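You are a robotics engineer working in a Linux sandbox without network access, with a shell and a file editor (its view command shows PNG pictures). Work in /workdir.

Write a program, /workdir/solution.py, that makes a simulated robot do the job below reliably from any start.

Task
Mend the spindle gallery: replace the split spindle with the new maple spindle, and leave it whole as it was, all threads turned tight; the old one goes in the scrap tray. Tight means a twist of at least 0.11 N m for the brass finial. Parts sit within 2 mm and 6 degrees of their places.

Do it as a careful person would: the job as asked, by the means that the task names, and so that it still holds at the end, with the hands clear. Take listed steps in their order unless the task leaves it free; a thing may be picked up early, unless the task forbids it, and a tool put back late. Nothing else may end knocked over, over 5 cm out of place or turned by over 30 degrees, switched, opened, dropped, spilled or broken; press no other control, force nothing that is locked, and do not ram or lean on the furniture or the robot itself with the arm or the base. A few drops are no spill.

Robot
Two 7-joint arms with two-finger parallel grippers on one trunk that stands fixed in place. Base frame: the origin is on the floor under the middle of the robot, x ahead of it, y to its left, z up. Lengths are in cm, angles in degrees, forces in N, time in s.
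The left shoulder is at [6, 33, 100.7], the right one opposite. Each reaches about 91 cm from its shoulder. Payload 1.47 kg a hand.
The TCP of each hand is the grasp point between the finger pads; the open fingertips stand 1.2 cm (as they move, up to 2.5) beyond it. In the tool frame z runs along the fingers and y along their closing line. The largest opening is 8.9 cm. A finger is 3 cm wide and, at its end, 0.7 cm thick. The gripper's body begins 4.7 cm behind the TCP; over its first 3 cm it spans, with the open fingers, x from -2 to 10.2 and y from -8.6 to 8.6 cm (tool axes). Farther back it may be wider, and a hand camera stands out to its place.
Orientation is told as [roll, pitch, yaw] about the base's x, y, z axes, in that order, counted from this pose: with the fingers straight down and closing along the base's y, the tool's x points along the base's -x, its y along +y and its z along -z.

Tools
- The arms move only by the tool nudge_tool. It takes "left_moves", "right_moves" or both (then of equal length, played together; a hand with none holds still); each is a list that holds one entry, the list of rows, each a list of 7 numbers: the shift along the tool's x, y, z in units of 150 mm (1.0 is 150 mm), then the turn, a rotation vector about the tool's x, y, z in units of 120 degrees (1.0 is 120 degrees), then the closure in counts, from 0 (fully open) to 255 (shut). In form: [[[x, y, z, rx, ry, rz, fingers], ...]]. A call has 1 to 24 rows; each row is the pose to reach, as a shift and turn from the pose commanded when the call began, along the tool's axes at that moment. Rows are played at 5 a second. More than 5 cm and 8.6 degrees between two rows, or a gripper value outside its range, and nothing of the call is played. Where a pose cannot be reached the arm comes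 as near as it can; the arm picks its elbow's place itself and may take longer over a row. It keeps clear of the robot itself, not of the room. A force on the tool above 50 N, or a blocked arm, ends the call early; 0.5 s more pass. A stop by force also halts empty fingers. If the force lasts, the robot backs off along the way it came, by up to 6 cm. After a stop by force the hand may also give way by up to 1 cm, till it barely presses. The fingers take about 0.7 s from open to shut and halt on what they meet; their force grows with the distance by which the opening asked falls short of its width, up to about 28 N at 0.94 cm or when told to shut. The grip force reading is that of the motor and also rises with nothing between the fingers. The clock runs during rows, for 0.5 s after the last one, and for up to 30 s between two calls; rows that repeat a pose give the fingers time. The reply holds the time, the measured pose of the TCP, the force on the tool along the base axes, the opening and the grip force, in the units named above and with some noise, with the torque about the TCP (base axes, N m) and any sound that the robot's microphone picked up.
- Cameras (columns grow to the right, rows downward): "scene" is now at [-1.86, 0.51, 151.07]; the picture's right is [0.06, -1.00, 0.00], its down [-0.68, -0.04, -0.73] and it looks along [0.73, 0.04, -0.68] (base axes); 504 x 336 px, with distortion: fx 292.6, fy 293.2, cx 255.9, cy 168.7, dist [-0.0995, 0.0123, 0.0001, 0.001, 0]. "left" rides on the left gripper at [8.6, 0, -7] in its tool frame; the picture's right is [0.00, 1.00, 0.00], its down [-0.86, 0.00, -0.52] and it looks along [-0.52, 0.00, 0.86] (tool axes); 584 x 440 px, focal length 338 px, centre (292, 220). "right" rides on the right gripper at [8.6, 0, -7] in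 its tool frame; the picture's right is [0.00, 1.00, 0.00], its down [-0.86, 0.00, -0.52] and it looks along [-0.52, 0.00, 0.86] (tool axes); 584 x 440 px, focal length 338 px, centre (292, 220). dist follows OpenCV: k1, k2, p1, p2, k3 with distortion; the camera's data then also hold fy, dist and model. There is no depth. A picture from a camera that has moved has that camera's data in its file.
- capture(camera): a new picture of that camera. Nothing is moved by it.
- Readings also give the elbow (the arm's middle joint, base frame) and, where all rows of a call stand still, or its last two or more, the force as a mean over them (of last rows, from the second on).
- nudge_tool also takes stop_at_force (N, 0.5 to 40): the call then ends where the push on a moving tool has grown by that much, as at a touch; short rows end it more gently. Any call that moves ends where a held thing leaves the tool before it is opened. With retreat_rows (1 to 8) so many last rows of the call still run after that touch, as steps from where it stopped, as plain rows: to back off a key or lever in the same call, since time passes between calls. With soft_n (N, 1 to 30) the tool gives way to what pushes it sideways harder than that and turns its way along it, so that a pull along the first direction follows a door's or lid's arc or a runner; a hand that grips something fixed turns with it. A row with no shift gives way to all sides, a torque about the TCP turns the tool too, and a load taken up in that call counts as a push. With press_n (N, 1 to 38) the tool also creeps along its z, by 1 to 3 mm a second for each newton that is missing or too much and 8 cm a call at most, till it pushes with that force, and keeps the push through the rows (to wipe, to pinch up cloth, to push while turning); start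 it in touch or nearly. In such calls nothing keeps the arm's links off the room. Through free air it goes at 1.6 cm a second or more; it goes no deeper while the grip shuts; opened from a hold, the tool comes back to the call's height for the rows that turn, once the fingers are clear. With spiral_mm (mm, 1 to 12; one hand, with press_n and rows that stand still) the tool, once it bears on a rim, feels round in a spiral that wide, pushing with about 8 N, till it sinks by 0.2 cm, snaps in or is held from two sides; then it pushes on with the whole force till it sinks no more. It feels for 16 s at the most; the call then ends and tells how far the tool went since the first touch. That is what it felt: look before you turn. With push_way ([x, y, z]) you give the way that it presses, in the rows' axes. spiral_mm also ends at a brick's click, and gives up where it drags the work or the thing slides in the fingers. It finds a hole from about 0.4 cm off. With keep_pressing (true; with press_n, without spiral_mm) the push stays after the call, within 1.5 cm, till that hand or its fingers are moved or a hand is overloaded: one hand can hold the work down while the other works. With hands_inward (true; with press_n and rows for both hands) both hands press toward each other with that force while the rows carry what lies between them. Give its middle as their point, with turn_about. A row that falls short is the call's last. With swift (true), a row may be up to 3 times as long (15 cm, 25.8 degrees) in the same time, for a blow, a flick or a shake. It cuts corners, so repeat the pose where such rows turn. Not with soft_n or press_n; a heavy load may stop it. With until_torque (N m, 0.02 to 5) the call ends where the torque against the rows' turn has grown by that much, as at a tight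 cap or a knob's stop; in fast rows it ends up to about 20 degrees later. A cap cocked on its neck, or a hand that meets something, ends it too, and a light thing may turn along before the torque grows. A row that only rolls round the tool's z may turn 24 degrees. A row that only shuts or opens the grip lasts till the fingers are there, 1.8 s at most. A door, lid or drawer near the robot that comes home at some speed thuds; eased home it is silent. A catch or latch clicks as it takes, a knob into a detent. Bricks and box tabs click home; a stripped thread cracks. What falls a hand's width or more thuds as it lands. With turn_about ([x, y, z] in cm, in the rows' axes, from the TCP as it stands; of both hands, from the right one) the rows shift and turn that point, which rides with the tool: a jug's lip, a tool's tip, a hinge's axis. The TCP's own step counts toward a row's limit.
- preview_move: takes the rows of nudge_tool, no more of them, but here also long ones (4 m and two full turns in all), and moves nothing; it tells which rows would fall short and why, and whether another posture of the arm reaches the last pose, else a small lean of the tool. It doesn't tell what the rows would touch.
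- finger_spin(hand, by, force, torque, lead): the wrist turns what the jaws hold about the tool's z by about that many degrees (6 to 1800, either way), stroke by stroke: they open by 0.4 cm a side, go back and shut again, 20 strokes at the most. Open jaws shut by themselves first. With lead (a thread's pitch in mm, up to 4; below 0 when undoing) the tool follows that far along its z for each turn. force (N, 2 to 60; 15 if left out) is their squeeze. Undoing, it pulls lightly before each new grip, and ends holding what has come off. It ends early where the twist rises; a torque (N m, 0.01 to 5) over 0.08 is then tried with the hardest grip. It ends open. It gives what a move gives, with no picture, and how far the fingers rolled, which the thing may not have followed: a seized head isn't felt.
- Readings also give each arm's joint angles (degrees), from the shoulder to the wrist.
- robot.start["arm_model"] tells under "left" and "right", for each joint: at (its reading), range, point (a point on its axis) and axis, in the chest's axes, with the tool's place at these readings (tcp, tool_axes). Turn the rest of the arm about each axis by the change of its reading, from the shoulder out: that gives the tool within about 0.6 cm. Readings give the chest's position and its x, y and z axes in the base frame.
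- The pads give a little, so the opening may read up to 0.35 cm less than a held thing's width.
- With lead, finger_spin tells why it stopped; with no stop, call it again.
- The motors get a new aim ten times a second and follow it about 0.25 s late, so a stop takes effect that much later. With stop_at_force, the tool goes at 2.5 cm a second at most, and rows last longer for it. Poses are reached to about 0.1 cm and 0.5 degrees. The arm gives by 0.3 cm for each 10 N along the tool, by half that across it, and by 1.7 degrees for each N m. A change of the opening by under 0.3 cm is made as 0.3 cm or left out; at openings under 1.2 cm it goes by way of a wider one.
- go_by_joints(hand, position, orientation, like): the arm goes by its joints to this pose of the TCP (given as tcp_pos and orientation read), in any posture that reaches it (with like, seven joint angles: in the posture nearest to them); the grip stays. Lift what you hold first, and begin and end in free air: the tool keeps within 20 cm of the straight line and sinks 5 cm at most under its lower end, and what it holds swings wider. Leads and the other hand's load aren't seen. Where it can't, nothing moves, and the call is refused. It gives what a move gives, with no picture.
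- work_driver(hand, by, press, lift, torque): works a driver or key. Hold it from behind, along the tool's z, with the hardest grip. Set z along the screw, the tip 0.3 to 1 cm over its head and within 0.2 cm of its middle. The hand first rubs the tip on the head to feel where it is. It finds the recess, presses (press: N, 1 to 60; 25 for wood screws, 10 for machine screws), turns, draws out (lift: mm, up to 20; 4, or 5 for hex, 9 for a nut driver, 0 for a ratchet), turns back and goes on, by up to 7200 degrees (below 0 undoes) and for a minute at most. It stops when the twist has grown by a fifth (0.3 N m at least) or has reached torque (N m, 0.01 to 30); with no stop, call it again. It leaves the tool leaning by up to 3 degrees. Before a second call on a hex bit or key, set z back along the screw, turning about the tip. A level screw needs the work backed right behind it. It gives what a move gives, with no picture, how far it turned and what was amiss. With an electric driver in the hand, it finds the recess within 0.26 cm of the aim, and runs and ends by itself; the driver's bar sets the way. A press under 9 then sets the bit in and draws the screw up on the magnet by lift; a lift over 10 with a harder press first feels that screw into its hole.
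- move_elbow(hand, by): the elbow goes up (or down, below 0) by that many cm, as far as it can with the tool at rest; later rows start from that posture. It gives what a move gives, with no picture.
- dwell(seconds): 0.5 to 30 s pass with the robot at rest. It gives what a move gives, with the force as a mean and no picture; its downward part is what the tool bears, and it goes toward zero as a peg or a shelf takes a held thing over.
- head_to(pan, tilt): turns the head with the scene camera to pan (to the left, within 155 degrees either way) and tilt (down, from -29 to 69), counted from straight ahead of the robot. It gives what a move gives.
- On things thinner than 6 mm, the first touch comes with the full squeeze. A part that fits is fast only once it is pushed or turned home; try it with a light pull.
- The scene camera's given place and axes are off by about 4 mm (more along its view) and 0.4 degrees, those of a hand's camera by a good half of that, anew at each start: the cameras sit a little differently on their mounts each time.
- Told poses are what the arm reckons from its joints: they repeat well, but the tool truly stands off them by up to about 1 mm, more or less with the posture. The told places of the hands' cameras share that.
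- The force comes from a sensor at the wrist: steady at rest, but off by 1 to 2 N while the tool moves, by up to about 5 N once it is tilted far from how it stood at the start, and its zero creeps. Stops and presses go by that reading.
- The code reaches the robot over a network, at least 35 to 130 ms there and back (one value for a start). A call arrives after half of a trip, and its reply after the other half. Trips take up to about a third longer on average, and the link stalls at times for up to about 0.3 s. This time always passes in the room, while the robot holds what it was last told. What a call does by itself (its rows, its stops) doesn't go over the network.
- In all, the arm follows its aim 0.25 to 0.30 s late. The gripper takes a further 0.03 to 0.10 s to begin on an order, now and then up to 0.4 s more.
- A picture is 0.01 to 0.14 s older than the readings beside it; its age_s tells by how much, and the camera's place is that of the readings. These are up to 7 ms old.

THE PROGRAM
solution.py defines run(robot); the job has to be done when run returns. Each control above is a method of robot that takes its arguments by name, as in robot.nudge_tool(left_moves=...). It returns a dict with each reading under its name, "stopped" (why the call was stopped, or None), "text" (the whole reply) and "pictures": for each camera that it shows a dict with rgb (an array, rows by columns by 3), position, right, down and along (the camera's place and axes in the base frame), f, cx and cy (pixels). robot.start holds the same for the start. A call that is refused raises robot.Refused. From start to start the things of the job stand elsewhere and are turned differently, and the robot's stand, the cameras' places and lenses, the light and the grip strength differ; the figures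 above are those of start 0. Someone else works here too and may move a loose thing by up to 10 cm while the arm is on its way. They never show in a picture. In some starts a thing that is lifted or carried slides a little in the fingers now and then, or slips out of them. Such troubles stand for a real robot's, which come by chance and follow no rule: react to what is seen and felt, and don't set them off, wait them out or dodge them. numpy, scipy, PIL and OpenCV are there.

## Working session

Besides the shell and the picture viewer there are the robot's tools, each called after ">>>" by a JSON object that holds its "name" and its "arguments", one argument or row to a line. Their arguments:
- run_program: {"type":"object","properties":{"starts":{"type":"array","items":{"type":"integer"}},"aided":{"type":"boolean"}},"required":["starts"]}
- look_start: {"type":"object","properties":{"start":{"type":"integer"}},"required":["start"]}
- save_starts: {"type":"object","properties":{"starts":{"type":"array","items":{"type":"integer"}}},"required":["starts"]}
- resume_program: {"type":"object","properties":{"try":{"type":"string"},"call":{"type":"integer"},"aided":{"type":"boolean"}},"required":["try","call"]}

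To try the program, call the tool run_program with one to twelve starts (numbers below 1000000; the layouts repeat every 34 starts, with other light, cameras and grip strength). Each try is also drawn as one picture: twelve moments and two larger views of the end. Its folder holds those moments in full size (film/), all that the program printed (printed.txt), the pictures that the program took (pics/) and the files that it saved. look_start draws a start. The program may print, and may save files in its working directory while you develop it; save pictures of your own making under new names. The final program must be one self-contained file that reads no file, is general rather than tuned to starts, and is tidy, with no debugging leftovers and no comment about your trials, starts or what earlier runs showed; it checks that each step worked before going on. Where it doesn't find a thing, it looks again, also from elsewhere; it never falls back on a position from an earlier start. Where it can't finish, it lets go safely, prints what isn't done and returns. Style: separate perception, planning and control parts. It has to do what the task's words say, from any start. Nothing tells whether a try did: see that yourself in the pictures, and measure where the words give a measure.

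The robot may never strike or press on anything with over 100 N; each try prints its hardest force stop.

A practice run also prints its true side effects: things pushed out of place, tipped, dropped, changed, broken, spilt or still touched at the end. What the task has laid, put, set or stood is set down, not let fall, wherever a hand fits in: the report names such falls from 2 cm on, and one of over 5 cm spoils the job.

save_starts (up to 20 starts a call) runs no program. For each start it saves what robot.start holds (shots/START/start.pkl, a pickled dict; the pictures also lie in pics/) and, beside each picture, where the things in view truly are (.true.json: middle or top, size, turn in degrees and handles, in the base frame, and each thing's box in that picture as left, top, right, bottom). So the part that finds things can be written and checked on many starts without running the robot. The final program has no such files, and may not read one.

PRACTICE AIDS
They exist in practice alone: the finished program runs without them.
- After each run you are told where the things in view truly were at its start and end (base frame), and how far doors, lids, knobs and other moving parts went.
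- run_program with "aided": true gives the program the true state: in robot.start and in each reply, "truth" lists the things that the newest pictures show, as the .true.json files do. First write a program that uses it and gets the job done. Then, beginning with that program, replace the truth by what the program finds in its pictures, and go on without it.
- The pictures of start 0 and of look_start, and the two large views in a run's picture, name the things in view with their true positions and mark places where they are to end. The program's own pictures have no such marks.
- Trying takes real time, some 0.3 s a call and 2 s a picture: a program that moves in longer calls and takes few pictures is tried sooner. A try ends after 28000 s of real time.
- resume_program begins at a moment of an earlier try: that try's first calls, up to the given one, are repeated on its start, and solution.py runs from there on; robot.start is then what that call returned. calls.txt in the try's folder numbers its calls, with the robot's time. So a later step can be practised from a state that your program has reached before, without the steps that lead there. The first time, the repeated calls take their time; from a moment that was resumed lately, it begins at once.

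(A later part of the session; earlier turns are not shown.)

```bash
cd /workdir; cat > truth.py <<'E'
import json,pickle,numpy as np
def truth(s):
    out=[]
    for c in ('scene','left','right'):
        for t in json.load(open(f'shots/{s}/pics/000_{c}.true.json'))['things']:
            p=t.get('centre',t.get('top'))
            if not any(o['name']==t['name'] and o.get('centre',o.get('top'))==p for o in out): out.append(t)
    return out
if __name__=='__main__':
  for s in range(34):
    T=truth(s)
    d=pickle.load(open(f'shots/{s}/start.pkl','rb'))
    print('---',s,d['head pan, tilt'],d['left_tcp_pos'],d['right_tcp_pos'],d['chest position'])
    for t in sorted(T,key=lambda t:t['name']):
        if t['name']=='maple spindle': continue
        print('   ',t['name'],t.get('centre',t.get('top')),t['size'],t['yaw'],t.get('foot_top_z'))
    print('    n',sum(t['name']=='maple spindle' for t in T))
E
python3 truth.py
```

```text
--- 0 [3.5, 43.2] [41.67, 20.19, 112.26] [36.93, -13.04, 118.63] [0.03, 0.01, 100.69]
    brass finial [70.0, 23.8, 92.7] [2.3, 2.3, 3.5] -90.0 [91.0, 94.5]
    brass finial [70.0, -1.8, 92.7] [2.3, 2.3, 3.5] -90.0 [91.0, 94.5]
    gallery base [70.0, 11.0, 86.3] [30.0, 7.0, 11.3] -90.0 [80.6, 91.9]
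    gallery rail [70.0, 11.0, 90.3] [29.2, 2.6, 1.4] -90.0 [89.6, 91.0]
    new maple spindle [67.0, 34.5, 85.1] [1.3, 1.3, 8.8] -90.0 [80.7, 89.5]
    scrap tray [67.0, -13.5, 80.4] [8.4, 14.4] -90.0 None
    split spindle [70.0, 15.2, 86.1] [1.3, 1.3, 8.8] -90.0 [81.7, 90.5]
    n 4
--- 1 [-12.9, 32.5] [36.94, 13.2, 113.72] [33.79, -19.77, 115.7] [0.0, -0.01, 100.7]
    brass finial [65.0, 8.8, 92.7] [2.3, 2.3, 3.5] -90.0 [91.0, 94.5]
    brass finial [65.0, -16.8, 92.7] [2.3, 2.3, 3.5] -90.0 [91.0, 94.5]
    gallery rail [65.0, -4.0, 90.3] [29.2, 2.6, 1.4] -90.0 [89.6, 91.0]
    new maple spindle [62.0, 19.5, 85.1] [1.3, 1.3, 8.8] -90.0 [80.7, 89.5]
    scrap tray [62.0, -28.5, 80.4] [8.4, 14.4] -90.0 None
    split spindle [65.0, 0.3, 86.1] [1.3, 1.3, 8.8] -90.0 [81.7, 90.5]
    n 4
--- 2 [12.5, 51.0] [34.42, 18.68, 113.13] [38.31, -8.07, 118.88] [-0.01, -0.01, 100.7]
    brass finial [55.0, 23.8, 92.7] [2.3, 2.3, 3.5] -90.0 [91.0, 94.5]
    brass finial [55.0, -1.8, 92.7] [2.3, 2.3, 3.5] -90.0 [91.0, 94.5]
    gallery base [55.0, 11.0, 86.3] [30.0, 7.0, 11.3] -90.0 [80.6, 91.9]
    gallery rail [55.0, 11.0, 90.3] [29.2, 2.6, 1.4] -90.0 [89.6, 91.0]
    lid [70.5, -15.5, 99.3] [4.0, 4.0, 1.6] -110.0 [98.5, 100.1]
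    new maple spindle [52.0, 34.5, 85.1] [1.3, 1.3, 8.8] -90.0 [80.7, 89.5]
    scrap tray [52.0, -13.5, 80.4] [8.4, 14.4] -90.0 None
    scrap tray [52.0, -13.5, 81.2] [9.0, 15.0, 2.5] -90.0 [80.0, 82.5]
    split spindle [55.0, 15.2, 86.1] [1.3, 1.3, 8.8] -90.0 [81.7, 90.5]
    n 4
--- 3 [-11.8, 35.5] [36.55, 13.88, 113.08] [35.96, -15.47, 114.69] [-0.01, -0.0, 100.69]
    brass finial [65.0, 13.8, 92.7] [2.3, 2.3, 3.5] -90.0 [91.0, 94.5]
    brass finial [65.0, -11.8, 92.7] [2.3, 2.3, 3.5] -90.0 [91.0, 94.5]
    gallery base [65.0, 1.0, 86.3] [30.0, 7.0, 11.3] -90.0 [80.6, 91.9]
    gallery rail [65.0, 1.0, 90.3] [29.2, 2.6, 1.4] -90.0 [89.6, 91.0]
    new maple spindle [62.0, 24.5, 85.1] [1.3, 1.3, 8.8] -90.0 [80.7, 89.5]
    scrap tray [62.0, -23.5, 80.4] [8.4, 14.4] -90.0 None
    scrap tray [62.0, -23.5, 81.2] [9.0, 15.0, 2.5] -90.0 [80.0, 82.5]
    split spindle [65.0, 5.2, 86.1] [1.3, 1.3, 8.8] -90.0 [81.7, 90.5]
    n 4
--- 4 [5.5, 44.8] [39.85, 23.57, 110.19] [37.87, -10.11, 118.58] [-0.01, 0.0, 100.69]
    brass finial [65.0, 23.8, 92.7] [2.3, 2.3, 3.5] -90.0 [91.0, 94.5]
    brass finial [65.0, -1.8, 92.7] [2.3, 2.3, 3.5] -90.0 [91.0, 94.5]
    gallery base [65.0, 11.0, 86.3] [30.0, 7.0, 11.3] -90.0 [80.6, 91.9]
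    gallery rail [65.0, 11.0, 90.3] [29.2, 2.6, 1.4] -90.0 [89.6, 91.0]
    new maple spindle [62.0, 34.5, 85.1] [1.3, 1.3, 8.8] -90.0 [80.7, 89.5]
    scrap tray [62.0, -13.5, 80.4] [8.4, 14.4] -90.0 None
    split spindle [65.0, 15.3, 86.1] [1.3, 1.3, 8.8] -90.0 [81.7, 90.5]
    n 4
--- 5 [-2.6, 33.0] [37.16, 27.6, 112.27] [38.08, -8.94, 117.89] [-0.01, 0.0, 100.71]
    brass finial [70.0, 28.8, 92.7] [2.3, 2.3, 3.5] -90.0 [91.0, 94.5]
    brass finial [70.0, 3.2, 92.7] [2.3, 2.3, 3.5] -90.0 [91.0, 94.5]
    gallery rail [70.0, 16.0, 90.3] [29.2, 2.6, 1.4] -90.0 [89.6, 91.0]
    new maple spindle [67.0, 39.5, 85.1] [1.3, 1.3, 8.8] -90.0 [80.7, 89.5]
    scrap tray [67.0, -8.5, 80.4] [8.4, 14.4] -90.0 None
    split spindle [70.0, 20.3, 86.1] [1.3, 1.3, 8.8] -90.0 [81.7, 90.5]
    n 4
--- 6 [3.2, 38.1] [32.96, 62.62, 108.8] [38.14, -8.79, 109.4] [0.01, 0.0, 100.7]
    brass finial [60.0, 18.8, 92.7] [2.3, 2.3, 3.5] -90.0 [91.0, 94.5]
    brass finial [60.0, -6.8, 92.7] [2.3, 2.3, 3.5] -90.0 [91.0, 94.5]
    end rail [55.5, 88.5, 87.4] [3.5, 1.8, 13.8] 90.0 [80.5, 94.3]
    end rail [61.3, 88.5, 87.4] [3.5, 1.8, 13.8] -90.0 [80.5, 94.3]
    gallery base [60.0, 6.0, 86.3] [30.0, 7.0, 11.3] -90.0 [80.6, 91.9]
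    gallery rail [60.0, 6.0, 90.3] [29.2, 2.6, 1.4] -90.0 [89.6, 91.0]
    honey dye bottle [75.5, -20.5, 89.9] [8.0, 8.0, 19.8] -110.0 [80.0, 99.8]
    new maple spindle [57.0, 29.5, 85.1] [1.3, 1.3, 8.8] -90.0 [80.7, 89.5]
    scrap tray [57.0, -18.5, 80.4] [8.4, 14.4] -90.0 None
    scrap tray [57.0, -18.5, 81.2] [9.0, 15.0, 2.5] -90.0 [80.0, 82.5]
    split spindle [60.0, 10.3, 86.1] [1.3, 1.3, 8.8] -90.0 [81.7, 90.5]
    n 4
--- 7 [-2.4, 46.5] [34.92, 17.78, 111.13] [36.98, -12.86, 118.58] [-0.01, -0.0, 100.72]
    brass finial [60.0, 13.8, 92.7] [2.3, 2.3, 3.5] -90.0 [91.0, 94.5]
    brass finial [60.0, -11.8, 92.7] [2.3, 2.3, 3.5] -90.0 [91.0, 94.5]
    gallery base [60.0, 1.0, 86.3] [30.0, 7.0, 11.3] -90.0 [80.6, 91.9]
    gallery rail [60.0, 1.0, 90.3] [29.2, 2.6, 1.4] -90.0 [89.6, 91.0]
    lid [75.5, -25.5, 99.3] [4.0, 4.0, 1.6] -110.0 [98.5, 100.1]
    new maple spindle [57.0, 24.5, 85.1] [1.3, 1.3, 8.8] -90.0 [80.7, 89.5]
    scrap tray [57.0, -23.5, 80.4] [8.4, 14.4] -90.0 None
    scrap tray [57.0, -23.5, 81.2] [9.0, 15.0, 2.5] -90.0 [80.0, 82.5]
    split spindle [60.0, 5.3, 86.1] [1.3, 1.3, 8.8] -90.0 [81.7, 90.5]
    n 4
--- 8 [0.3, 45.1] [32.93, 21.26, 114.14] [37.25, -12.14, 116.07] [-0.0, 0.03, 100.71]
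    brass finial [65.0, 18.8, 92.7] [2.3, 2.3, 3.5] -90.0 [91.0, 94.5]
    brass finial [65.0, -6.8, 92.7] [2.3, 2.3, 3.5] -90.0 [91.0, 94.5]
    gallery rail [65.0, 6.0, 90.3] [29.2, 2.6, 1.4] -90.0 [89.6, 91.0]
    new maple spindle [62.0, 29.5, 85.1] [1.3, 1.3, 8.8] -90.0 [80.7, 89.5]
    scrap tray [62.0, -18.5, 80.4] [8.4, 14.4] -90.0 None
    scrap tray [62.0, -18.5, 81.2] [9.0, 15.0, 2.5] -90.0 [80.0, 82.5]
    split spindle [65.0, 10.2, 86.1] [1.3, 1.3, 8.8] -90.0 [81.7, 90.5]
    n 4
--- 9 [19.2, 34.4] [37.52, 27.13, 109.32] [38.55, -6.81, 116.72] [-0.0, 0.01, 100.7]
    brass finial [70.0, 23.8, 92.7] [2.3, 2.3, 3.5] -90.0 [91.0, 94.5]
    brass finial [70.0, -1.8, 92.7] [2.3, 2.3, 3.5] -90.0 [91.0, 94.5]
    gallery rail [70.0, 11.0, 90.3] [29.2, 2.6, 1.4] -90.0 [89.6, 91.0]
    new maple spindle [67.0, 34.5, 85.1] [1.3, 1.3, 8.8] -90.0 [80.7, 89.5]
    scrap tray [67.0, -13.5, 80.4] [8.4, 14.4] -90.0 None
    split spindle [70.0, 15.2, 86.1] [1.3, 1.3, 8.8] -90.0 [81.7, 90.5]
    n 4
--- 10 [-5.7, 44.8] [36.39, 14.44, 117.15] [34.69, -18.09, 116.65] [-0.01, -0.0, 100.68]
    brass finial [65.0, 8.8, 92.7] [2.3, 2.3, 3.5] -90.0 [91.0, 94.5]
    brass finial [65.0, -16.8, 92.7] [2.3, 2.3, 3.5] -90.0 [91.0, 94.5]
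    gallery rail [65.0, -4.0, 90.3] [29.2, 2.6, 1.4] -90.0 [89.6, 91.0]
    new maple spindle [62.0, 19.5, 85.1] [1.3, 1.3, 8.8] -90.0 [80.7, 89.5]
    scrap tray [62.0, -28.5, 80.4] [8.4, 14.4] -90.0 None
    split spindle [65.0, 0.2, 86.1] [1.3, 1.3, 8.8] -90.0 [81.7, 90.5]
    n 4
--- 11 [7.4, 49.2] [32.5, 21.81, 115.91] [38.45, -7.36, 110.8] [0.0, 0.01, 100.69]
    brass finial [55.0, 23.8, 92.7] [2.3, 2.3, 3.5] -90.0 [91.0, 94.5]
    brass finial [55.0, -1.8, 92.7] [2.3, 2.3, 3.5] -90.0 [91.0, 94.5]
    gallery base [55.0, 11.0, 86.3] [30.0, 7.0, 11.3] -90.0 [80.6, 91.9]
    gallery rail [55.0, 11.0, 90.3] [29.2, 2.6, 1.4] -90.0 [89.6, 91.0]
    honey dye bottle [70.5, -15.5, 89.9] [8.0, 8.0, 19.8] -110.0 [80.0, 99.8]
    lid [70.5, -15.5, 99.3] [4.0, 4.0, 1.6] -110.0 [98.5, 100.1]
    new maple spindle [52.0, 34.5, 85.1] [1.3, 1.3, 8.8] -90.0 [80.7, 89.5]
    raw test board [68.5, 2.5, 80.7] [20.0, 9.0, 1.4] -88.0 [80.0, 81.4]
    scrap tray [52.0, -13.5, 80.4] [8.4, 14.4] -90.0 None
    scrap tray [52.0, -13.5, 81.2] [9.0, 15.0, 2.5] -90.0 [80.0, 82.5]
    split spindle [55.0, 15.2, 86.1] [1.3, 1.3, 8.8] -90.0 [81.7, 90.5]
    n 4
--- 12 [-15.0, 33.8] [35.33, 60.24, 111.01] [34.92, -17.6, 116.14] [-0.0, -0.01, 100.7]
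    brass finial [65.0, 13.8, 92.7] [2.3, 2.3, 3.5] -90.0 [91.0, 94.5]
    brass finial [65.0, -11.8, 92.7] [2.3, 2.3, 3.5] -90.0 [91.0, 94.5]
    end rail [60.5, 83.5, 87.4] [3.5, 1.8, 13.8] 90.0 [80.5, 94.3]
    gallery rail [65.0, 1.0, 90.3] [29.2, 2.6, 1.4] -90.0 [89.6, 91.0]
    new maple spindle [62.0, 24.5, 85.1] [1.3, 1.3, 8.8] -90.0 [80.7, 89.5]
    scrap tray [62.0, -23.5, 80.4] [8.4, 14.4] -90.0 None
    scrap tray [62.0, -23.5, 81.2] [9.0, 15.0, 2.5] -90.0 [80.0, 82.5]
    split spindle [65.0, 5.2, 86.1] [1.3, 1.3, 8.8] -90.0 [81.7, 90.5]
    n 4
--- 13 [6.9, 44.8] [33.28, 20.69, 112.48] [36.9, -12.87, 116.12] [-0.0, -0.0, 100.7]
    brass finial [65.0, 23.8, 92.7] [2.3, 2.3, 3.5] -90.0 [91.0, 94.5]
    brass finial [65.0, -1.8, 92.7] [2.3, 2.3, 3.5] -90.0 [91.0, 94.5]
    gallery rail [65.0, 11.0, 90.3] [29.2, 2.6, 1.4] -90.0 [89.6, 91.0]
    new maple spindle [62.0, 34.5, 85.1] [1.3, 1.3, 8.8] -90.0 [80.7, 89.5]
    scrap tray [62.0, -13.5, 80.4] [8.4, 14.4] -90.0 None
    scrap tray [62.0, -13.5, 81.2] [9.0, 15.0, 2.5] -90.0 [80.0, 82.5]
    split spindle [65.0, 15.2, 86.1] [1.3, 1.3, 8.8] -90.0 [81.7, 90.5]
    n 4
--- 14 [12.9, 44.9] [28.93, 65.86, 116.53] [31.93, -3.0, 115.99] [0.0, -0.0, 100.7]
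    brass finial [70.0, 28.8, 92.7] [2.3, 2.3, 3.5] -90.0 [91.0, 94.5]
    brass finial [70.0, 3.2, 92.7] [2.3, 2.3, 3.5] -90.0 [91.0, 94.5]
    gallery rail [70.0, 16.0, 90.3] [29.2, 2.6, 1.4] -90.0 [89.6, 91.0]
    new maple spindle [67.0, 39.5, 85.1] [1.3, 1.3, 8.8] -90.0 [80.7, 89.5]
    scrap tray [67.0, -8.5, 80.4] [8.4, 14.4] -90.0 None
    split spindle [70.0, 20.2, 86.1] [1.3, 1.3, 8.8] -90.0 [81.7, 90.5]
    n 4
--- 15 [4.8, 48.1] [34.47, 18.54, 118.52] [36.4, -14.5, 114.92] [0.0, -0.01, 100.71]
    brass finial [60.0, 18.8, 92.7] [2.3, 2.3, 3.5] -90.0 [91.0, 94.5]
    brass finial [60.0, -6.8, 92.7] [2.3, 2.3, 3.5] -90.0 [91.0, 94.5]
    gallery rail [60.0, 6.0, 90.3] [29.2, 2.6, 1.4] -90.0 [89.6, 91.0]
    lid [75.5, -20.5, 99.3] [4.0, 4.0, 1.6] -110.0 [98.5, 100.1]
    new maple spindle [57.0, 29.5, 85.1] [1.3, 1.3, 8.8] -90.0 [80.7, 89.5]
    scrap tray [57.0, -18.5, 80.4] [8.4, 14.4] -90.0 None
    scrap tray [57.0, -18.5, 81.2] [9.0, 15.0, 2.5] -90.0 [80.0, 82.5]
    split spindle [60.0, 10.2, 86.1] [1.3, 1.3, 8.8] -90.0 [81.7, 90.5]
    n 4
--- 16 [1.3, 47.0] [35.03, 17.52, 115.46] [36.54, -14.12, 113.23] [-0.01, -0.01, 100.7]
    brass finial [60.0, 13.8, 92.7] [2.3, 2.3, 3.5] -90.0 [91.0, 94.5]
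    brass finial [60.0, -11.8, 92.7] [2.3, 2.3, 3.5] -90.0 [91.0, 94.5]
    gallery base [60.0, 1.0, 86.3] [30.0, 7.0, 11.3] -90.0 [80.6, 91.9]
    gallery rail [60.0, 1.0, 90.3] [29.2, 2.6, 1.4] -90.0 [89.6, 91.0]
    new maple spindle [57.0, 24.5, 85.1] [1.3, 1.3, 8.8] -90.0 [80.7, 89.5]
    scrap tray [57.0, -23.5, 80.4] [8.4, 14.4] -90.0 None
    scrap tray [57.0, -23.5, 81.2] [9.0, 15.0, 2.5] -90.0 [80.0, 82.5]
    split spindle [60.0, 5.2, 86.1] [1.3, 1.3, 8.8] -90.0 [81.7, 90.5]
    n 4
--- 17 [-1.6, 46.0] [35.67, 16.21, 118.02] [37.86, -10.23, 110.91] [-0.0, -0.01, 100.7]
    brass finial [65.0, 18.8, 92.7] [2.3, 2.3, 3.5] -90.0 [91.0, 94.5]
    brass finial [65.0, -6.8, 92.7] [2.3, 2.3, 3.5] -90.0 [91.0, 94.5]
    gallery base [65.0, 6.0, 86.3] [30.0, 7.0, 11.3] -90.0 [80.6, 91.9]
    gallery rail [65.0, 6.0, 90.3] [29.2, 2.6, 1.4] -90.0 [89.6, 91.0]
    new maple spindle [62.0, 29.5, 85.1] [1.3, 1.3, 8.8] -90.0 [80.7, 89.5]
    scrap tray [62.0, -18.5, 80.4] [8.4, 14.4] -90.0 None
    scrap tray [62.0, -18.5, 81.2] [9.0, 15.0, 2.5] -90.0 [80.0, 82.5]
    split spindle [65.0, 10.2, 86.1] [1.3, 1.3, 8.8] -90.0 [81.7, 90.5]
    n 4
--- 18 [5.8, 49.8] [34.06, 19.33, 117.92] [37.39, -11.79, 110.22] [-0.0, 0.01, 100.72]
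    brass finial [55.0, 23.8, 92.7] [2.3, 2.3, 3.5] -90.0 [91.0, 94.5]
    brass finial [55.0, -1.8, 92.7] [2.3, 2.3, 3.5] -90.0 [91.0, 94.5]
    gallery base [55.0, 11.0, 86.3] [30.0, 7.0, 11.3] -90.0 [80.6, 91.9]
    gallery rail [55.0, 11.0, 90.3] [29.2, 2.6, 1.4] -90.0 [89.6, 91.0]
    honey dye bottle [70.5, -15.5, 89.9] [8.0, 8.0, 19.8] -110.0 [80.0, 99.8]
    lid [70.5, -15.5, 99.3] [4.0, 4.0, 1.6] -110.0 [98.5, 100.1]
    new maple spindle [52.0, 34.5, 85.1] [1.3, 1.3, 8.8] -90.0 [80.7, 89.5]
    scrap tray [52.0, -13.5, 80.4] [8.4, 14.4] -90.0 None
    scrap tray [52.0, -13.5, 81.2] [9.0, 15.0, 2.5] -90.0 [80.0, 82.5]
    split spindle [55.0, 15.2, 86.1] [1.3, 1.3, 8.8] -90.0 [81.7, 90.5]
    n 4
--- 19 [-3.4, 44.5] [35.34, 60.3, 110.75] [35.69, -16.16, 118.26] [-0.02, 0.0, 100.7]
    brass finial [65.0, 13.8, 92.7] [2.3, 2.3, 3.5] -90.0 [91.0, 94.5]
    brass finial [65.0, -11.8, 92.7] [2.3, 2.3, 3.5] -90.0 [91.0, 94.5]
    end rail [60.5, 83.5, 87.4] [3.5, 1.8, 13.8] 90.0 [80.5, 94.3]
    gallery rail [65.0, 1.0, 90.3] [29.2, 2.6, 1.4] -90.0 [89.6, 91.0]
    new maple spindle [62.0, 24.5, 85.1] [1.3, 1.3, 8.8] -90.0 [80.7, 89.5]
    scrap tray [62.0, -23.5, 80.4] [8.4, 14.4] -90.0 None
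    split spindle [65.0, 5.2, 86.1] [1.3, 1.3, 8.8] -90.0 [81.7, 90.5]
    n 4
--- 20 [7.5, 45.2] [40.01, 23.37, 110.99] [38.27, -8.22, 112.35] [-0.0, 0.01, 100.7]
    brass finial [65.0, 23.8, 92.7] [2.3, 2.3, 3.5] -90.0 [91.0, 94.5]
    brass finial [65.0, -1.8, 92.7] [2.3, 2.3, 3.5] -90.0 [91.0, 94.5]
    gallery base [65.0, 11.0, 86.3] [30.0, 7.0, 11.3] -90.0 [80.6, 91.9]
    gallery rail [65.0, 11.0, 90.3] [29.2, 2.6, 1.4] -90.0 [89.6, 91.0]
    new maple spindle [62.0, 34.5, 85.1] [1.3, 1.3, 8.8] -90.0 [80.7, 89.5]
    scrap tray [62.0, -13.5, 80.4] [8.4, 14.4] -90.0 None
    scrap tray [62.0, -13.5, 81.2] [9.0, 15.0, 2.5] -90.0 [80.0, 82.5]
    split spindle [65.0, 15.2, 86.1] [1.3, 1.3, 8.8] -90.0 [81.7, 90.5]
    n 4
--- 21 [14.4, 45.0] [32.34, 22.09, 118.18] [39.03, -3.87, 108.86] [-0.02, -0.0, 100.69]
    brass finial [70.0, 28.8, 92.7] [2.3, 2.3, 3.5] -90.0 [91.0, 94.5]
    brass finial [70.0, 3.2, 92.7] [2.3, 2.3, 3.5] -90.0 [91.0, 94.5]
    gallery rail [70.0, 16.0, 90.3] [29.2, 2.6, 1.4] -90.0 [89.6, 91.0]
    new maple spindle [67.0, 39.5, 85.1] [1.3, 1.3, 8.8] -90.0 [80.7, 89.5]
    scrap tray [67.0, -8.5, 80.4] [8.4, 14.4] -90.0 None
    scrap tray [67.0, -8.5, 81.2] [9.0, 15.0, 2.5] -90.0 [80.0, 82.5]
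    split spindle [70.0, 20.2, 86.1] [1.3, 1.3, 8.8] -90.0 [81.7, 90.5]
    n 4
--- 22 [6.6, 47.5] [34.29, 18.83, 116.76] [36.63, -13.86, 109.1] [-0.0, -0.01, 100.71]
    brass finial [60.0, 18.8, 92.7] [2.3, 2.3, 3.5] -90.0 [91.0, 94.5]
    brass finial [60.0, -6.8, 92.7] [2.3, 2.3, 3.5] -90.0 [91.0, 94.5]
    gallery base [60.0, 6.0, 86.3] [30.0, 7.0, 11.3] -90.0 [80.6, 91.9]
    gallery rail [60.0, 6.0, 90.3] [29.2, 2.6, 1.4] -90.0 [89.6, 91.0]
    honey dye bottle [75.5, -20.5, 89.9] [8.0, 8.0, 19.8] -110.0 [80.0, 99.8]
    lid [75.5, -20.5, 99.3] [4.0, 4.0, 1.6] -110.0 [98.5, 100.1]
    new maple spindle [57.0, 29.5, 85.1] [1.3, 1.3, 8.8] -90.0 [80.7, 89.5]
    scrap tray [57.0, -18.5, 80.4] [8.4, 14.4] -90.0 None
    scrap tray [57.0, -18.5, 81.2] [9.0, 15.0, 2.5] -90.0 [80.0, 82.5]
    split spindle [60.0, 10.2, 86.1] [1.3, 1.3, 8.8] -90.0 [81.7, 90.5]
    n 4
--- 23 [1.0, 48.0] [35.23, 17.09, 112.81] [36.58, -13.99, 112.09] [0.01, 0.01, 100.72]
    brass finial [60.0, 13.8, 92.7] [2.3, 2.3, 3.5] -90.0 [91.0, 94.5]
    brass finial [60.0, -11.8, 92.7] [2.3, 2.3, 3.5] -90.0 [91.0, 94.5]
    gallery base [60.0, 1.0, 86.3] [30.0, 7.0, 11.3] -90.0 [80.6, 91.9]
    gallery rail [60.0, 1.0, 90.3] [29.2, 2.6, 1.4] -90.0 [89.6, 91.0]
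    new maple spindle [57.0, 24.5, 85.1] [1.3, 1.3, 8.8] -90.0 [80.7, 89.5]
    scrap tray [57.0, -23.5, 80.4] [8.4, 14.4] -90.0 None
    scrap tray [57.0, -23.5, 81.2] [9.0, 15.0, 2.5] -90.0 [80.0, 82.5]
    split spindle [60.0, 5.2, 86.1] [1.3, 1.3, 8.8] -90.0 [81.7, 90.5]
    n 4
--- 24 [4.8, 45.1] [34.34, 18.85, 110.82] [37.58, -10.81, 111.08] [0.01, -0.03, 100.69]
    brass finial [65.0, 18.8, 92.7] [2.3, 2.3, 3.5] -90.0 [91.0, 94.5]
    brass finial [65.0, -6.8, 92.7] [2.3, 2.3, 3.5] -90.0 [91.0, 94.5]
    gallery base [65.0, 6.0, 86.3] [30.0, 7.0, 11.3] -90.0 [80.6, 91.9]
    gallery rail [65.0, 6.0, 90.3] [29.2, 2.6, 1.4] -90.0 [89.6, 91.0]
    new maple spindle [62.0, 29.5, 85.1] [1.3, 1.3, 8.8] -90.0 [80.7, 89.5]
    scrap tray [62.0, -18.5, 80.4] [8.4, 14.4] -90.0 None
    scrap tray [62.0, -18.5, 81.2] [9.0, 15.0, 2.5] -90.0 [80.0, 82.5]
    split spindle [65.0, 10.2, 86.1] [1.3, 1.3, 8.8] -90.0 [81.7, 90.5]
    n 4
--- 25 [3.3, 45.3] [33.08, 21.0, 119.12] [37.72, -10.68, 112.1] [-0.01, 0.0, 100.7]
    brass finial [65.0, 23.8, 92.7] [2.3, 2.3, 3.5] -90.0 [91.0, 94.5]
    brass finial [65.0, -1.8, 92.7] [2.3, 2.3, 3.5] -90.0 [91.0, 94.5]
    gallery rail [65.0, 11.0, 90.3] [29.2, 2.6, 1.4] -90.0 [89.6, 91.0]
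    new maple spindle [62.0, 34.5, 85.1] [1.3, 1.3, 8.8] -90.0 [80.7, 89.5]
    scrap tray [62.0, -13.5, 80.4] [8.4, 14.4] -90.0 None
    scrap tray [62.0, -13.5, 81.2] [9.0, 15.0, 2.5] -90.0 [80.0, 82.5]
    split spindle [65.0, 15.2, 86.1] [1.3, 1.3, 8.8] -90.0 [81.7, 90.5]
    n 4
--- 26 [14.2, 45.2] [37.51, 27.15, 109.71] [31.81, -3.76, 117.58] [0.01, 0.01, 100.7]
    brass finial [70.0, 28.8, 92.7] [2.3, 2.3, 3.5] -90.0 [91.0, 94.5]
    brass finial [70.0, 3.2, 92.7] [2.3, 2.3, 3.5] -90.0 [91.0, 94.5]
    gallery base [70.0, 16.0, 86.3] [30.0, 7.0, 11.3] -90.0 [80.6, 91.9]
    gallery rail [70.0, 16.0, 90.3] [29.2, 2.6, 1.4] -90.0 [89.6, 91.0]
    new maple spindle [67.0, 39.5, 85.1] [1.3, 1.3, 8.8] -90.0 [80.7, 89.5]
    scrap tray [67.0, -8.5, 80.4] [8.4, 14.4] -90.0 None
    split spindle [70.0, 20.3, 86.1] [1.3, 1.3, 8.8] -90.0 [81.7, 90.5]
    n 4
--- 27 [0.7, 34.6] [35.98, 15.44, 113.07] [36.42, -14.22, 109.11] [-0.01, -0.01, 100.7]
    brass finial [60.0, 18.8, 92.7] [2.3, 2.3, 3.5] -90.0 [91.0, 94.5]
    brass finial [60.0, -6.8, 92.7] [2.3, 2.3, 3.5] -90.0 [91.0, 94.5]
    gallery base [60.0, 6.0, 86.3] [30.0, 7.0, 11.3] -90.0 [80.6, 91.9]
    gallery rail [60.0, 6.0, 90.3] [29.2, 2.6, 1.4] -90.0 [89.6, 91.0]
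    honey dye bottle [75.5, -20.5, 89.9] [8.0, 8.0, 19.8] -110.0 [80.0, 99.8]
    lid [75.5, -20.5, 99.3] [4.0, 4.0, 1.6] -110.0 [98.5, 100.1]
    new maple spindle [57.0, 29.5, 85.1] [1.3, 1.3, 8.8] -90.0 [80.7, 89.5]
    scrap tray [57.0, -18.5, 80.4] [8.4, 14.4] -90.0 None
    scrap tray [57.0, -18.5, 81.2] [9.0, 15.0, 2.5] -90.0 [80.0, 82.5]
    split spindle [60.0, 10.3, 86.1] [1.3, 1.3, 8.8] -90.0 [81.7, 90.5]
    n 4
--- 28 [-1.5, 47.3] [35.79, 15.9, 117.93] [36.16, -14.95, 108.98] [0.01, -0.01, 100.7]
    brass finial [60.0, 13.8, 92.7] [2.3, 2.3, 3.5] -90.0 [91.0, 94.5]
    brass finial [60.0, -11.8, 92.7] [2.3, 2.3, 3.5] -90.0 [91.0, 94.5]
    gallery base [60.0, 1.0, 86.3] [30.0, 7.0, 11.3] -90.0 [80.6, 91.9]
    gallery rail [60.0, 1.0, 90.3] [29.2, 2.6, 1.4] -90.0 [89.6, 91.0]
    lid [75.5, -25.5, 99.3] [4.0, 4.0, 1.6] -110.0 [98.5, 100.1]
    new maple spindle [57.0, 24.5, 85.1] [1.3, 1.3, 8.8] -90.0 [80.7, 89.5]
    scrap tray [57.0, -23.5, 80.4] [8.4, 14.4] -90.0 None
    scrap tray [57.0, -23.5, 81.2] [9.0, 15.0, 2.5] -90.0 [80.0, 82.5]
    split spindle [60.0, 5.2, 86.1] [1.3, 1.3, 8.8] -90.0 [81.7, 90.5]
    n 4
--- 29 [0.6, 44.9] [36.1, 15.17, 118.11] [36.08, -15.17, 111.98] [-0.01, -0.02, 100.69]
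    brass finial [65.0, 18.8, 92.7] [2.3, 2.3, 3.5] -90.0 [91.0, 94.5]
    brass finial [65.0, -6.8, 92.7] [2.3, 2.3, 3.5] -90.0 [91.0, 94.5]
    gallery rail [65.0, 6.0, 90.3] [29.2, 2.6, 1.4] -90.0 [89.6, 91.0]
    new maple spindle [62.0, 29.5, 85.1] [1.3, 1.3, 8.8] -90.0 [80.7, 89.5]
    scrap tray [62.0, -18.5, 80.4] [8.4, 14.4] -90.0 None
    scrap tray [62.0, -18.5, 81.2] [9.0, 15.0, 2.5] -90.0 [80.0, 82.5]
    split spindle [65.0, 10.2, 86.1] [1.3, 1.3, 8.8] -90.0 [81.7, 90.5]
    n 4
--- 30 [0.9, 47.0] [33.51, 20.25, 114.29] [36.09, -15.21, 118.08] [0.01, -0.01, 100.71]
    brass finial [60.0, 18.8, 92.7] [2.3, 2.3, 3.5] -90.0 [91.0, 94.5]
    brass finial [60.0, -6.8, 92.7] [2.3, 2.3, 3.5] -90.0 [91.0, 94.5]
    gallery base [60.0, 6.0, 86.3] [30.0, 7.0, 11.3] -90.0 [80.6, 91.9]
    gallery rail [60.0, 6.0, 90.3] [29.2, 2.6, 1.4] -90.0 [89.6, 91.0]
    lid [75.5, -20.5, 99.3] [4.0, 4.0, 1.6] -110.0 [98.5, 100.1]
    new maple spindle [57.0, 29.5, 85.1] [1.3, 1.3, 8.8] -90.0 [80.7, 89.5]
    scrap tray [57.0, -18.5, 80.4] [8.4, 14.4] -90.0 None
    scrap tray [57.0, -18.5, 81.2] [9.0, 15.0, 2.5] -90.0 [80.0, 82.5]
    split spindle [60.0, 10.2, 86.1] [1.3, 1.3, 8.8] -90.0 [81.7, 90.5]
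    n 4
--- 31 [-1.3, 46.8] [36.22, 14.88, 110.65] [37.38, -11.63, 117.46] [-0.01, 0.01, 100.69]
    brass finial [60.0, 13.8, 92.7] [2.3, 2.3, 3.5] -90.0 [91.0, 94.5]
    brass finial [60.0, -11.8, 92.7] [2.3, 2.3, 3.5] -90.0 [91.0, 94.5]
    gallery base [60.0, 1.0, 86.3] [30.0, 7.0, 11.3] -90.0 [80.6, 91.9]
    gallery rail [60.0, 1.0, 90.3] [29.2, 2.6, 1.4] -90.0 [89.6, 91.0]
    lid [75.5, -25.5, 99.3] [4.0, 4.0, 1.6] -110.0 [98.5, 100.1]
    new maple spindle [57.0, 24.5, 85.1] [1.3, 1.3, 8.8] -90.0 [80.7, 89.5]
    scrap tray [57.0, -23.5, 80.4] [8.4, 14.4] -90.0 None
    scrap tray [57.0, -23.5, 81.2] [9.0, 15.0, 2.5] -90.0 [80.0, 82.5]
    split spindle [60.0, 5.2, 86.1] [1.3, 1.3, 8.8] -90.0 [81.7, 90.5]
    n 4
--- 32 [6.0, 46.6] [41.17, 21.13, 113.31] [36.07, -15.13, 118.84] [-0.0, 0.0, 100.69]
    brass finial [65.0, 18.8, 92.7] [2.3, 2.3, 3.5] -90.0 [91.0, 94.5]
    brass finial [65.0, -6.8, 92.7] [2.3, 2.3, 3.5] -90.0 [91.0, 94.5]
    gallery base [65.0, 6.0, 86.3] [30.0, 7.0, 11.3] -90.0 [80.6, 91.9]
    gallery rail [65.0, 6.0, 90.3] [29.2, 2.6, 1.4] -90.0 [89.6, 91.0]
    new maple spindle [62.0, 29.5, 85.1] [1.3, 1.3, 8.8] -90.0 [80.7, 89.5]
    scrap tray [62.0, -18.5, 80.4] [8.4, 14.4] -90.0 None
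    split spindle [65.0, 10.2, 86.1] [1.3, 1.3, 8.8] -90.0 [81.7, 90.5]
    n 4
--- 33 [5.7, 46.5] [33.95, 19.58, 111.44] [36.82, -13.29, 108.55] [-0.01, 0.01, 100.7]
    brass finial [65.0, 18.8, 92.7] [2.3, 2.3, 3.5] -90.0 [91.0, 94.5]
    brass finial [65.0, -6.8, 92.7] [2.3, 2.3, 3.5] -90.0 [91.0, 94.5]
    gallery base [65.0, 6.0, 86.3] [30.0, 7.0, 11.3] -90.0 [80.6, 91.9]
    gallery rail [65.0, 6.0, 90.3] [29.2, 2.6, 1.4] -90.0 [89.6, 91.0]
    new maple spindle [62.0, 29.5, 85.1] [1.3, 1.3, 8.8] -90.0 [80.7, 89.5]
    scrap tray [62.0, -18.5, 80.4] [8.4, 14.4] -90.0 None
    scrap tray [62.0, -18.5, 81.2] [9.0, 15.0, 2.5] -90.0 [80.0, 82.5]
    split spindle [65.0, 10.3, 86.1] [1.3, 1.3, 8.8] -90.0 [81.7, 90.5]
    n 4
```

```bash
cd /workdir; python3 -c "
import cv2,numpy as np,pickle
for k in range(3):
    ims=[]
    for s in range(k*12,min(34,k*12+12)):
        d=pickle.load(open(f'shots/{s}/start.pkl','rb'))
        im=d['scene']['rgb'][:,:,::-1].copy()
        cv2.putText(im,str(s),(5,25),0,0.8,(0,255,255),2)
        ims.append(im)
    while len(ims)<12: ims.append(ims[0]*0)
    cv2.imwrite(f'pics/m{k}.png',np.vstack([np.hstack(ims[i*3:i*3+3]) for i in range(4)]))
"
```

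```text
Traceback (most recent call last):
  File "<string>", line 7, in <module>
    im=d['scene']['rgb'][:,:,::-1].copy()
       ~^^^^^^^^^
KeyError: 'scene'
```

```bash
cd /workdir; python3 -c "
import pickle
d=pickle.load(open('shots/0/start.pkl','rb')); print(d.keys())
import cv2,numpy as np,pickle
for k in range(3):
    ims=[]
    for s in range(k*12,min(34,k*12+12)):
        d=pickle.load(open(f'shots/{s}/start.pkl','rb'))
        im=d['pictures']['scene']['rgb'][:,:,::-1].copy()
        cv2.putText(im,str(s),(5,25),0,0.8,(0,255,255),2)
        ims.append(im)
    while len(ims)<12: ims.append(ims[0]*0)
    cv2.imwrite(f'pics/m{k}.png',np.vstack([np.hstack(ims[i*3:i*3+3]) for i in range(4)]))
"
```

```text
dict_keys(['stopped', 'text', 'time_s', 'left_tcp_pos', 'left_orientation', 'left_ft_force', 'left_wrist_torque', 'left_width', 'left_gripper_force', 'left_joint angles', 'left_elbow', 'right_tcp_pos', 'right_orientation', 'right_ft_force', 'right_wrist_torque', 'right_width', 'right_gripper_force', 'right_joint angles', 'right_elbow', 'chest position', 'chest axes', 'head pan, tilt', 'pictures', 'arm_model'])
```

View /workdir/pics/m0.png

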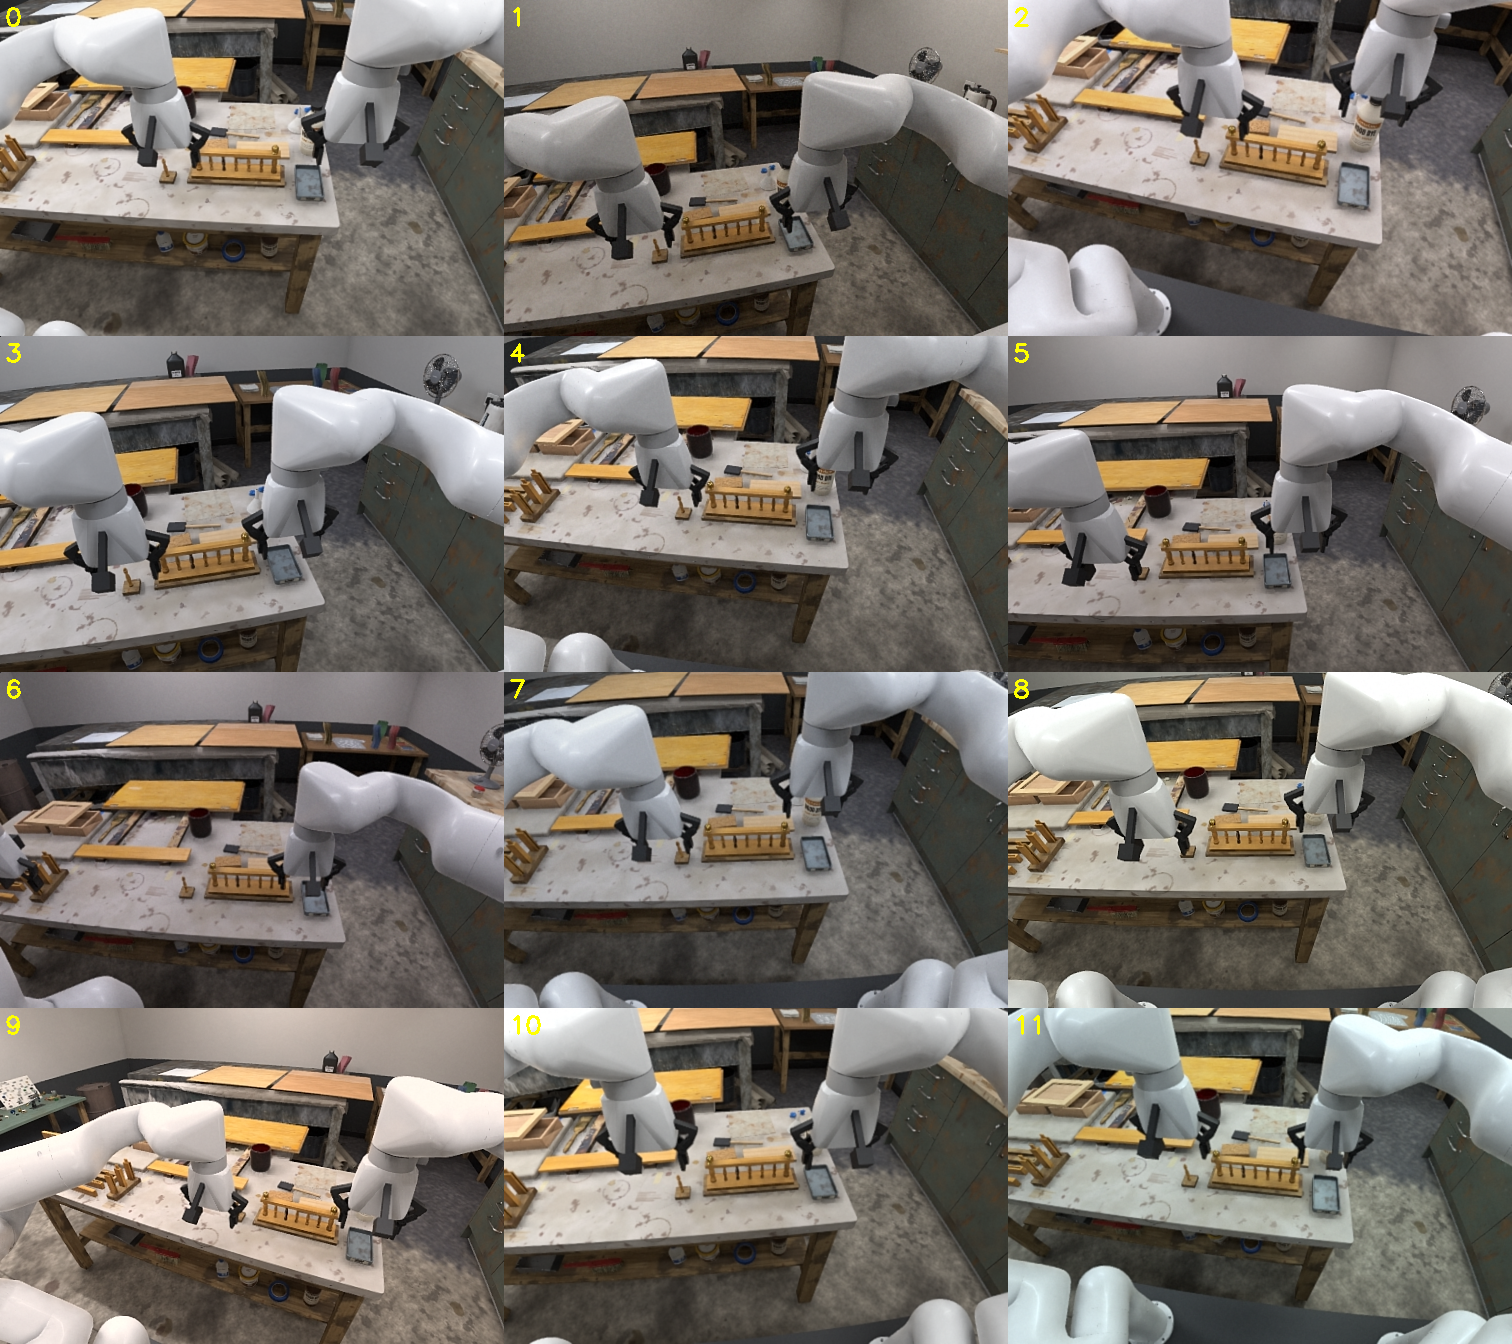

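```bash
cd /workdir; cat > lib.py <<'E'
import numpy as np, cv2, json
from scipy.spatial.transform import Rotation as Rot
R0=np.diag([-1.,1.,-1.])
def ori(r,p,y): return Rot.from_euler('xyz',[r,p,y],degrees=True).as_matrix()@R0
class Arm:
    def __init__(s,robot,side,st):
        s.robot=robot; s.side=side; s.st=st; s.grip=0
    def g(s,k): return s.st['r'][s.side+'_'+k]
    @property
    def p(s): return np.array(s.g('tcp_pos'),float)
    @property
    def R(s): return ori(*s.g('orientation'))
    def call(s,rows,**kw):
        r=s.robot.nudge_tool(**{s.side+'_moves':[rows]},**kw); s.st['r']=r; return r
    def move(s,p=None,R=None,grip=None,step=3.5,astep=7.5,hold=0,**kw):
        if grip is not None: s.grip=grip
        p=s.p if p is None else np.array(p,float); R=s.R if R is None else R
        while True:
            d=s.R.T@(p-s.p); rv=Rot.from_matrix(s.R.T@R).as_rotvec(degrees=True)
            n=int(max(1,np.ceil(np.linalg.norm(d)/step),np.ceil(np.linalg.norm(rv)/astep)))
            m=min(n,24-hold)
            rows=[[*(d*k/n/15),*(rv*k/n/120),s.grip] for k in range(1,m+1)]
            rows+= [rows[-1]]*hold
            r=s.call([[float(v) for v in x] for x in rows],**kw)
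            if m==n or r['stopped']: return r
    def show(s,tag=''):
        print(tag,'t',s.st['r']['time_s'],s.g('tcp_pos'),s.g('orientation'),'F',s.g('ft_force'),'T',s.g('wrist_torque'),'w',s.g('width'),s.g('gripper_force'),'q',s.g('joint angles'),s.st['r']['stopped'])
def thing(r,name):
    return [t for t in r['truth'] if t['name']==name]
E
cat > body.py <<'E'
def run(robot):
    st={'r':robot.start}
    L=Arm(robot,'left',st); Rr=Arm(robot,'right',st)
    print(robot.start['truth'])
    G=np.array([70,11,0.])
    r=L.move(G+[-8,4,100],ori(0,-20,0)); L.show(); print(r['text']); print(r['pictures'].keys())
    robot.capture(camera='left')
    r=L.move(G+[-3,12.8,98],ori(0,0,0)); L.show()
    robot.capture(camera='left')
    r=L.move(G+[-9,23.5,92],ori(0,-25,0)); L.show()
    robot.capture(camera='left')
    r=L.move(G+[-9,4,90],ori(0,-35,0)); L.show()
    robot.capture(camera='left')
    r=L.move(G+[-5,4,105],ori(0,0,0)); L.show()
    r=L.move(G+[0,4,103],ori(0,0,-90)); L.show()
    robot.capture(camera='left')
    r=L.move(G+[-10,24,110],ori(0,0,0)); L.show()
    r=Rr.move(G+[-5,-24,104],ori(0,0,0)); Rr.show()
    robot.capture(camera='right')
    r=Rr.move(G+[-3,-12.8,100],ori(0,0,0)); Rr.show()
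    robot.capture(camera='right')
    r=Rr.move(G+[0,0,103],ori(0,0,90)); Rr.show()
    robot.capture(camera='right')
E
cat lib.py body.py > solution.py
```

```text
(no output)
```

>>> {"name": "run_program", "arguments": {
  "starts": [0],
  "aided": true
}}

```text
start 0: the program ran to its end; ended at 22 s after 18 calls; force stops 0; side effects: none; picture: runs/004_start0/film.png
truly, at the start (base frame, cm): maple spindle middle [70.0, 19.5, 86.1], turned -90.0 degrees; new maple spindle middle [67.0, 34.5, 85.1], turned -90.0 degrees; maple spindle middle [70.0, 11.0, 86.1], turned -90.0 degrees; maple spindle middle [70.0, 6.7, 86.1], turned -90.0 degrees; maple spindle middle [70.0, 2.5, 86.1], turned -90.0 degrees; gallery rail middle [70.0, 11.0, 90.3], turned -90.0 degrees; brass finial middle [70.0, 23.8, 92.7], turned -90.0 degrees; brass finial middle [70.0, -1.8, 92.7], turned -90.0 degrees; split spindle middle [70.0, 15.2, 86.1], turned -90.0 degrees; scrap tray top [67.0, -13.5, 80.4], turned -90.0 degrees; gallery base middle [70.0, 11.0, 86.3], turned -90.0 degrees
truly, at the end (base frame, cm): maple spindle middle [70.0, 19.5, 86.1], turned -90.0 degrees; new maple spindle middle [67.0, 34.5, 85.1], turned -90.0 degrees; maple spindle middle [70.0, 11.0, 86.1], turned -90.0 degrees; maple spindle middle [70.0, 6.7, 86.1], turned -90.0 degrees; maple spindle middle [70.0, 2.5, 86.1], turned -90.0 degrees; gallery rail middle [70.0, 11.0, 90.3], turned -90.0 degrees; brass finial middle [70.0, 23.8, 92.7], turned -90.0 degrees; brass finial middle [70.0, -1.8, 92.7], turned -90.0 degrees; split spindle middle [70.0, 15.2, 86.1], turned -90.0 degrees; scrap tray top [67.0, -13.5, 80.4], turned -90.0 degrees; scrap tray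 middle [67.0, -13.5, 81.2], turned -90.0 degrees; lid middle [85.5, -15.5, 99.3], turned -110.0 degrees; gallery base middle [70.0, 11.0, 86.3], turned -90.0 degrees; honey dye bottle middle [85.5, -15.5, 89.9], turned -110.0 degrees; raw test board middle [83.5, 2.5, 80.7], turned -88.0 degrees; sanding block middle [83.5, 21.0, 81.5], turned -82.0 degrees
se', 'centre': [70.0, 11.0, 86.3], 'size': [30.0, 7.0, 11.3], 'yaw': -90.0, 'tilt': 0, 'foot_top_z': [80.6, 91.9]}]
 t 2.0 [62.02, 14.99, 100.01] [-0.1, -19.7, 0.2] F [-0.1, -0.4, 0.1] T [0.05, -0.02, 0.02] w 8.88 0.2 q [138.4, -21.1, -110.5, 105.5, -35.3, 52.6, -137.9] None
time_s: 2.0
left_tcp_pos: [62.02, 14.99, 100.01]
left_orientation: [-0.1, -19.7, 0.2]
left_ft_force: [-0.1, -0.4, 0.1]
left_wrist_torque: [0.05, -0.02, 0.02]
left_width: 8.88
left_gripper_force: 0.2
left_joint angles: [138.4, -21.1, -110.5, 105.5, -35.3, 52.6, -137.9]
left_elbow: [18.39, 37.51, 127.38]
right_tcp_pos: [36.93, -13.06, 118.64]
right_orientation: [0.0, 0.0, -0.1]
right_ft_force: [0.2, 0.1, -0.3]
right_wrist_torque: [-0.02, 0.03, 0.0]
right_width: 8.88
right_gripper_force: 0.0
right_joint angles: [57.6, -17.9, -18.8, 97.5, -5.8, 99.5, -141.2]
right_elbow: [5.11, -37.48, 130.07]
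left joints allow a turn about the tool's z of: [50.0, -320.0]
chest position: [0.03, -0.0, 100.69]
chest axes: [[1.0, -0.0001, -0.0001], [0.0001, 1.0, 0.0], [0.0001, 0.0, 1.0]]
head pan, tilt: [3.5, 43.2]
dict_keys([])
 t 3.4 [66.97, 23.74, 98.08] [-0.1, -0.4, -0.5] F [-0.2, 0.1, 0.2] T [-0.02, -0.04, 0.0] w 8.88 0.0 q [151.8, -41.6, -121.9, 73.8, -34.7, 82.3, -153.3] None
 t 5.7 [61.03, 34.45, 92.08] [0.5, -25.0, 0.2] F [-0.3, -0.4, -0.1] T [0.07, -0.05, 0.03] w 8.88 0.1 q [105.6, -18.1, -106.3, 127.0, -37.1, 26.4, -154.7] None
 t 7.8 [61.01, 14.97, 90.06] [0.0, -34.9, -0.2] F [-0.3, -0.4, 0.5] T [0.05, 0.02, 0.03] w 8.88 0.0 q [148.3, -18.2, -128.6, 123.8, -69.4, 23.4, -105.7] None
 t 9.6 [64.9, 15.12, 104.99] [-0.8, -0.1, -0.1] F [-0.2, 0.1, -0.1] T [0.01, -0.04, 0.01] w 8.88 0.0 q [165.1, -40.8, -122.5, 60.9, -32.9, 93.0, -147.4] None
 t 12.5 [66.9, 15.09, 104.2] [0.0, 0.2, -36.0] F [-0.7, -0.3, -0.4] T [0.04, -0.1, 0.0] w 8.88 0.0 q [168.3, -70.0, -69.5, 48.1, -87.8, 118.5, -175.4] None
 t 15.4 [59.97, 34.98, 109.88] [-0.2, 0.0, 0.2] F [-0.3, -0.1, 0.0] T [0.03, -0.05, 0.01] w 8.88 0.0 q [134.4, -71.3, -56.2, 72.5, -79.2, 126.6, -143.5] None
 t 18.8 [64.98, -12.97, 104.09] [0.0, 0.0, -0.1] F [-0.1, -0.2, -0.1] T [0.02, -0.02, 0.0] w 8.88 0.0 q [36.2, 35.0, -29.8, 60.0, 16.6, 88.8, -169.2] None
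 t 21.3 [66.68, -2.84, 100.22] [-0.1, 0.0, 0.4] F [-0.3, -0.2, 0.1] T [0.02, -0.04, 0.0] w 8.88 0.0 q [30.0, 60.2, -20.3, 19.6, 17.8, 101.3, -157.3] None
 t 22.3 [66.63, -2.71, 100.2] [0.0, 0.0, 1.5] F [-0.1, -0.2, 0.0] T [0.03, -0.01, 0.0] w 8.88 0.0 q [30.2, 60.0, -20.2, 20.1, 17.7, 101.0, -158.2] None
```

```bash
cd /workdir; ls runs/004_start0 runs/004_start0/pics; cat runs/004_start0/calls.txt | cut -c1-200; python3 -c "
import cv2,glob,numpy as np
fs=sorted(f for f in glob.glob('runs/004_start0/pics/*.png') if '000_' not in f)
ims=[cv2.imread(f) for f in fs]
print(fs)
cv2.imwrite('pics/a.png',np.vstack([np.hstack(ims[i*2:i*2+2]) for i in range(2)]))
cv2.imwrite('pics/b.png',np.vstack([np.hstack(ims[i*2:i*2+2]) for i in range(2,4)]))
"
```

```text
runs/004_start0:
calls.txt
film
film.png
pics
printed.txt
solution.py

runs/004_start0/pics:
000_left.json
000_left.png
000_right.json
000_right.png
000_scene.json
000_scene.png
002_left.json
002_left.png
004_left.json
004_left.png
007_left.json
007_left.png
009_left.json
009_left.png
013_left.json
013_left.png
017_right.json
017_right.png
019_right.json
019_right.png
021_right.json
021_right.png
1 2.0 s nudge_tool
2 2.2 s capture
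3 3.4 s nudge_tool
4 3.5 s capture
5 5.7 s nudge_tool
6 5.8 s capture
7 7.8 s nudge_tool
8 8.0 s capture
9 9.6 s nudge_tool
10 12.5 s nudge_tool
11 12.6 s capture
12 15.4 s nudge_tool
13 18.8 s nudge_tool
14 18.9 s capture
15 21.3 s nudge_tool
16 21.4 s capture
17 22.3 s nudge_tool
18 22.4 s capture
['runs/004_start0/pics/002_left.png', 'runs/004_start0/pics/004_left.png', 'runs/004_start0/pics/007_left.png', 'runs/004_start0/pics/009_left.png', 'runs/004_start0/pics/013_left.png', 'runs/004_start0/pics/017_right.png', 'runs/004_start0/pics/019_right.png', 'runs/004_start0/pics/021_right.png']
```

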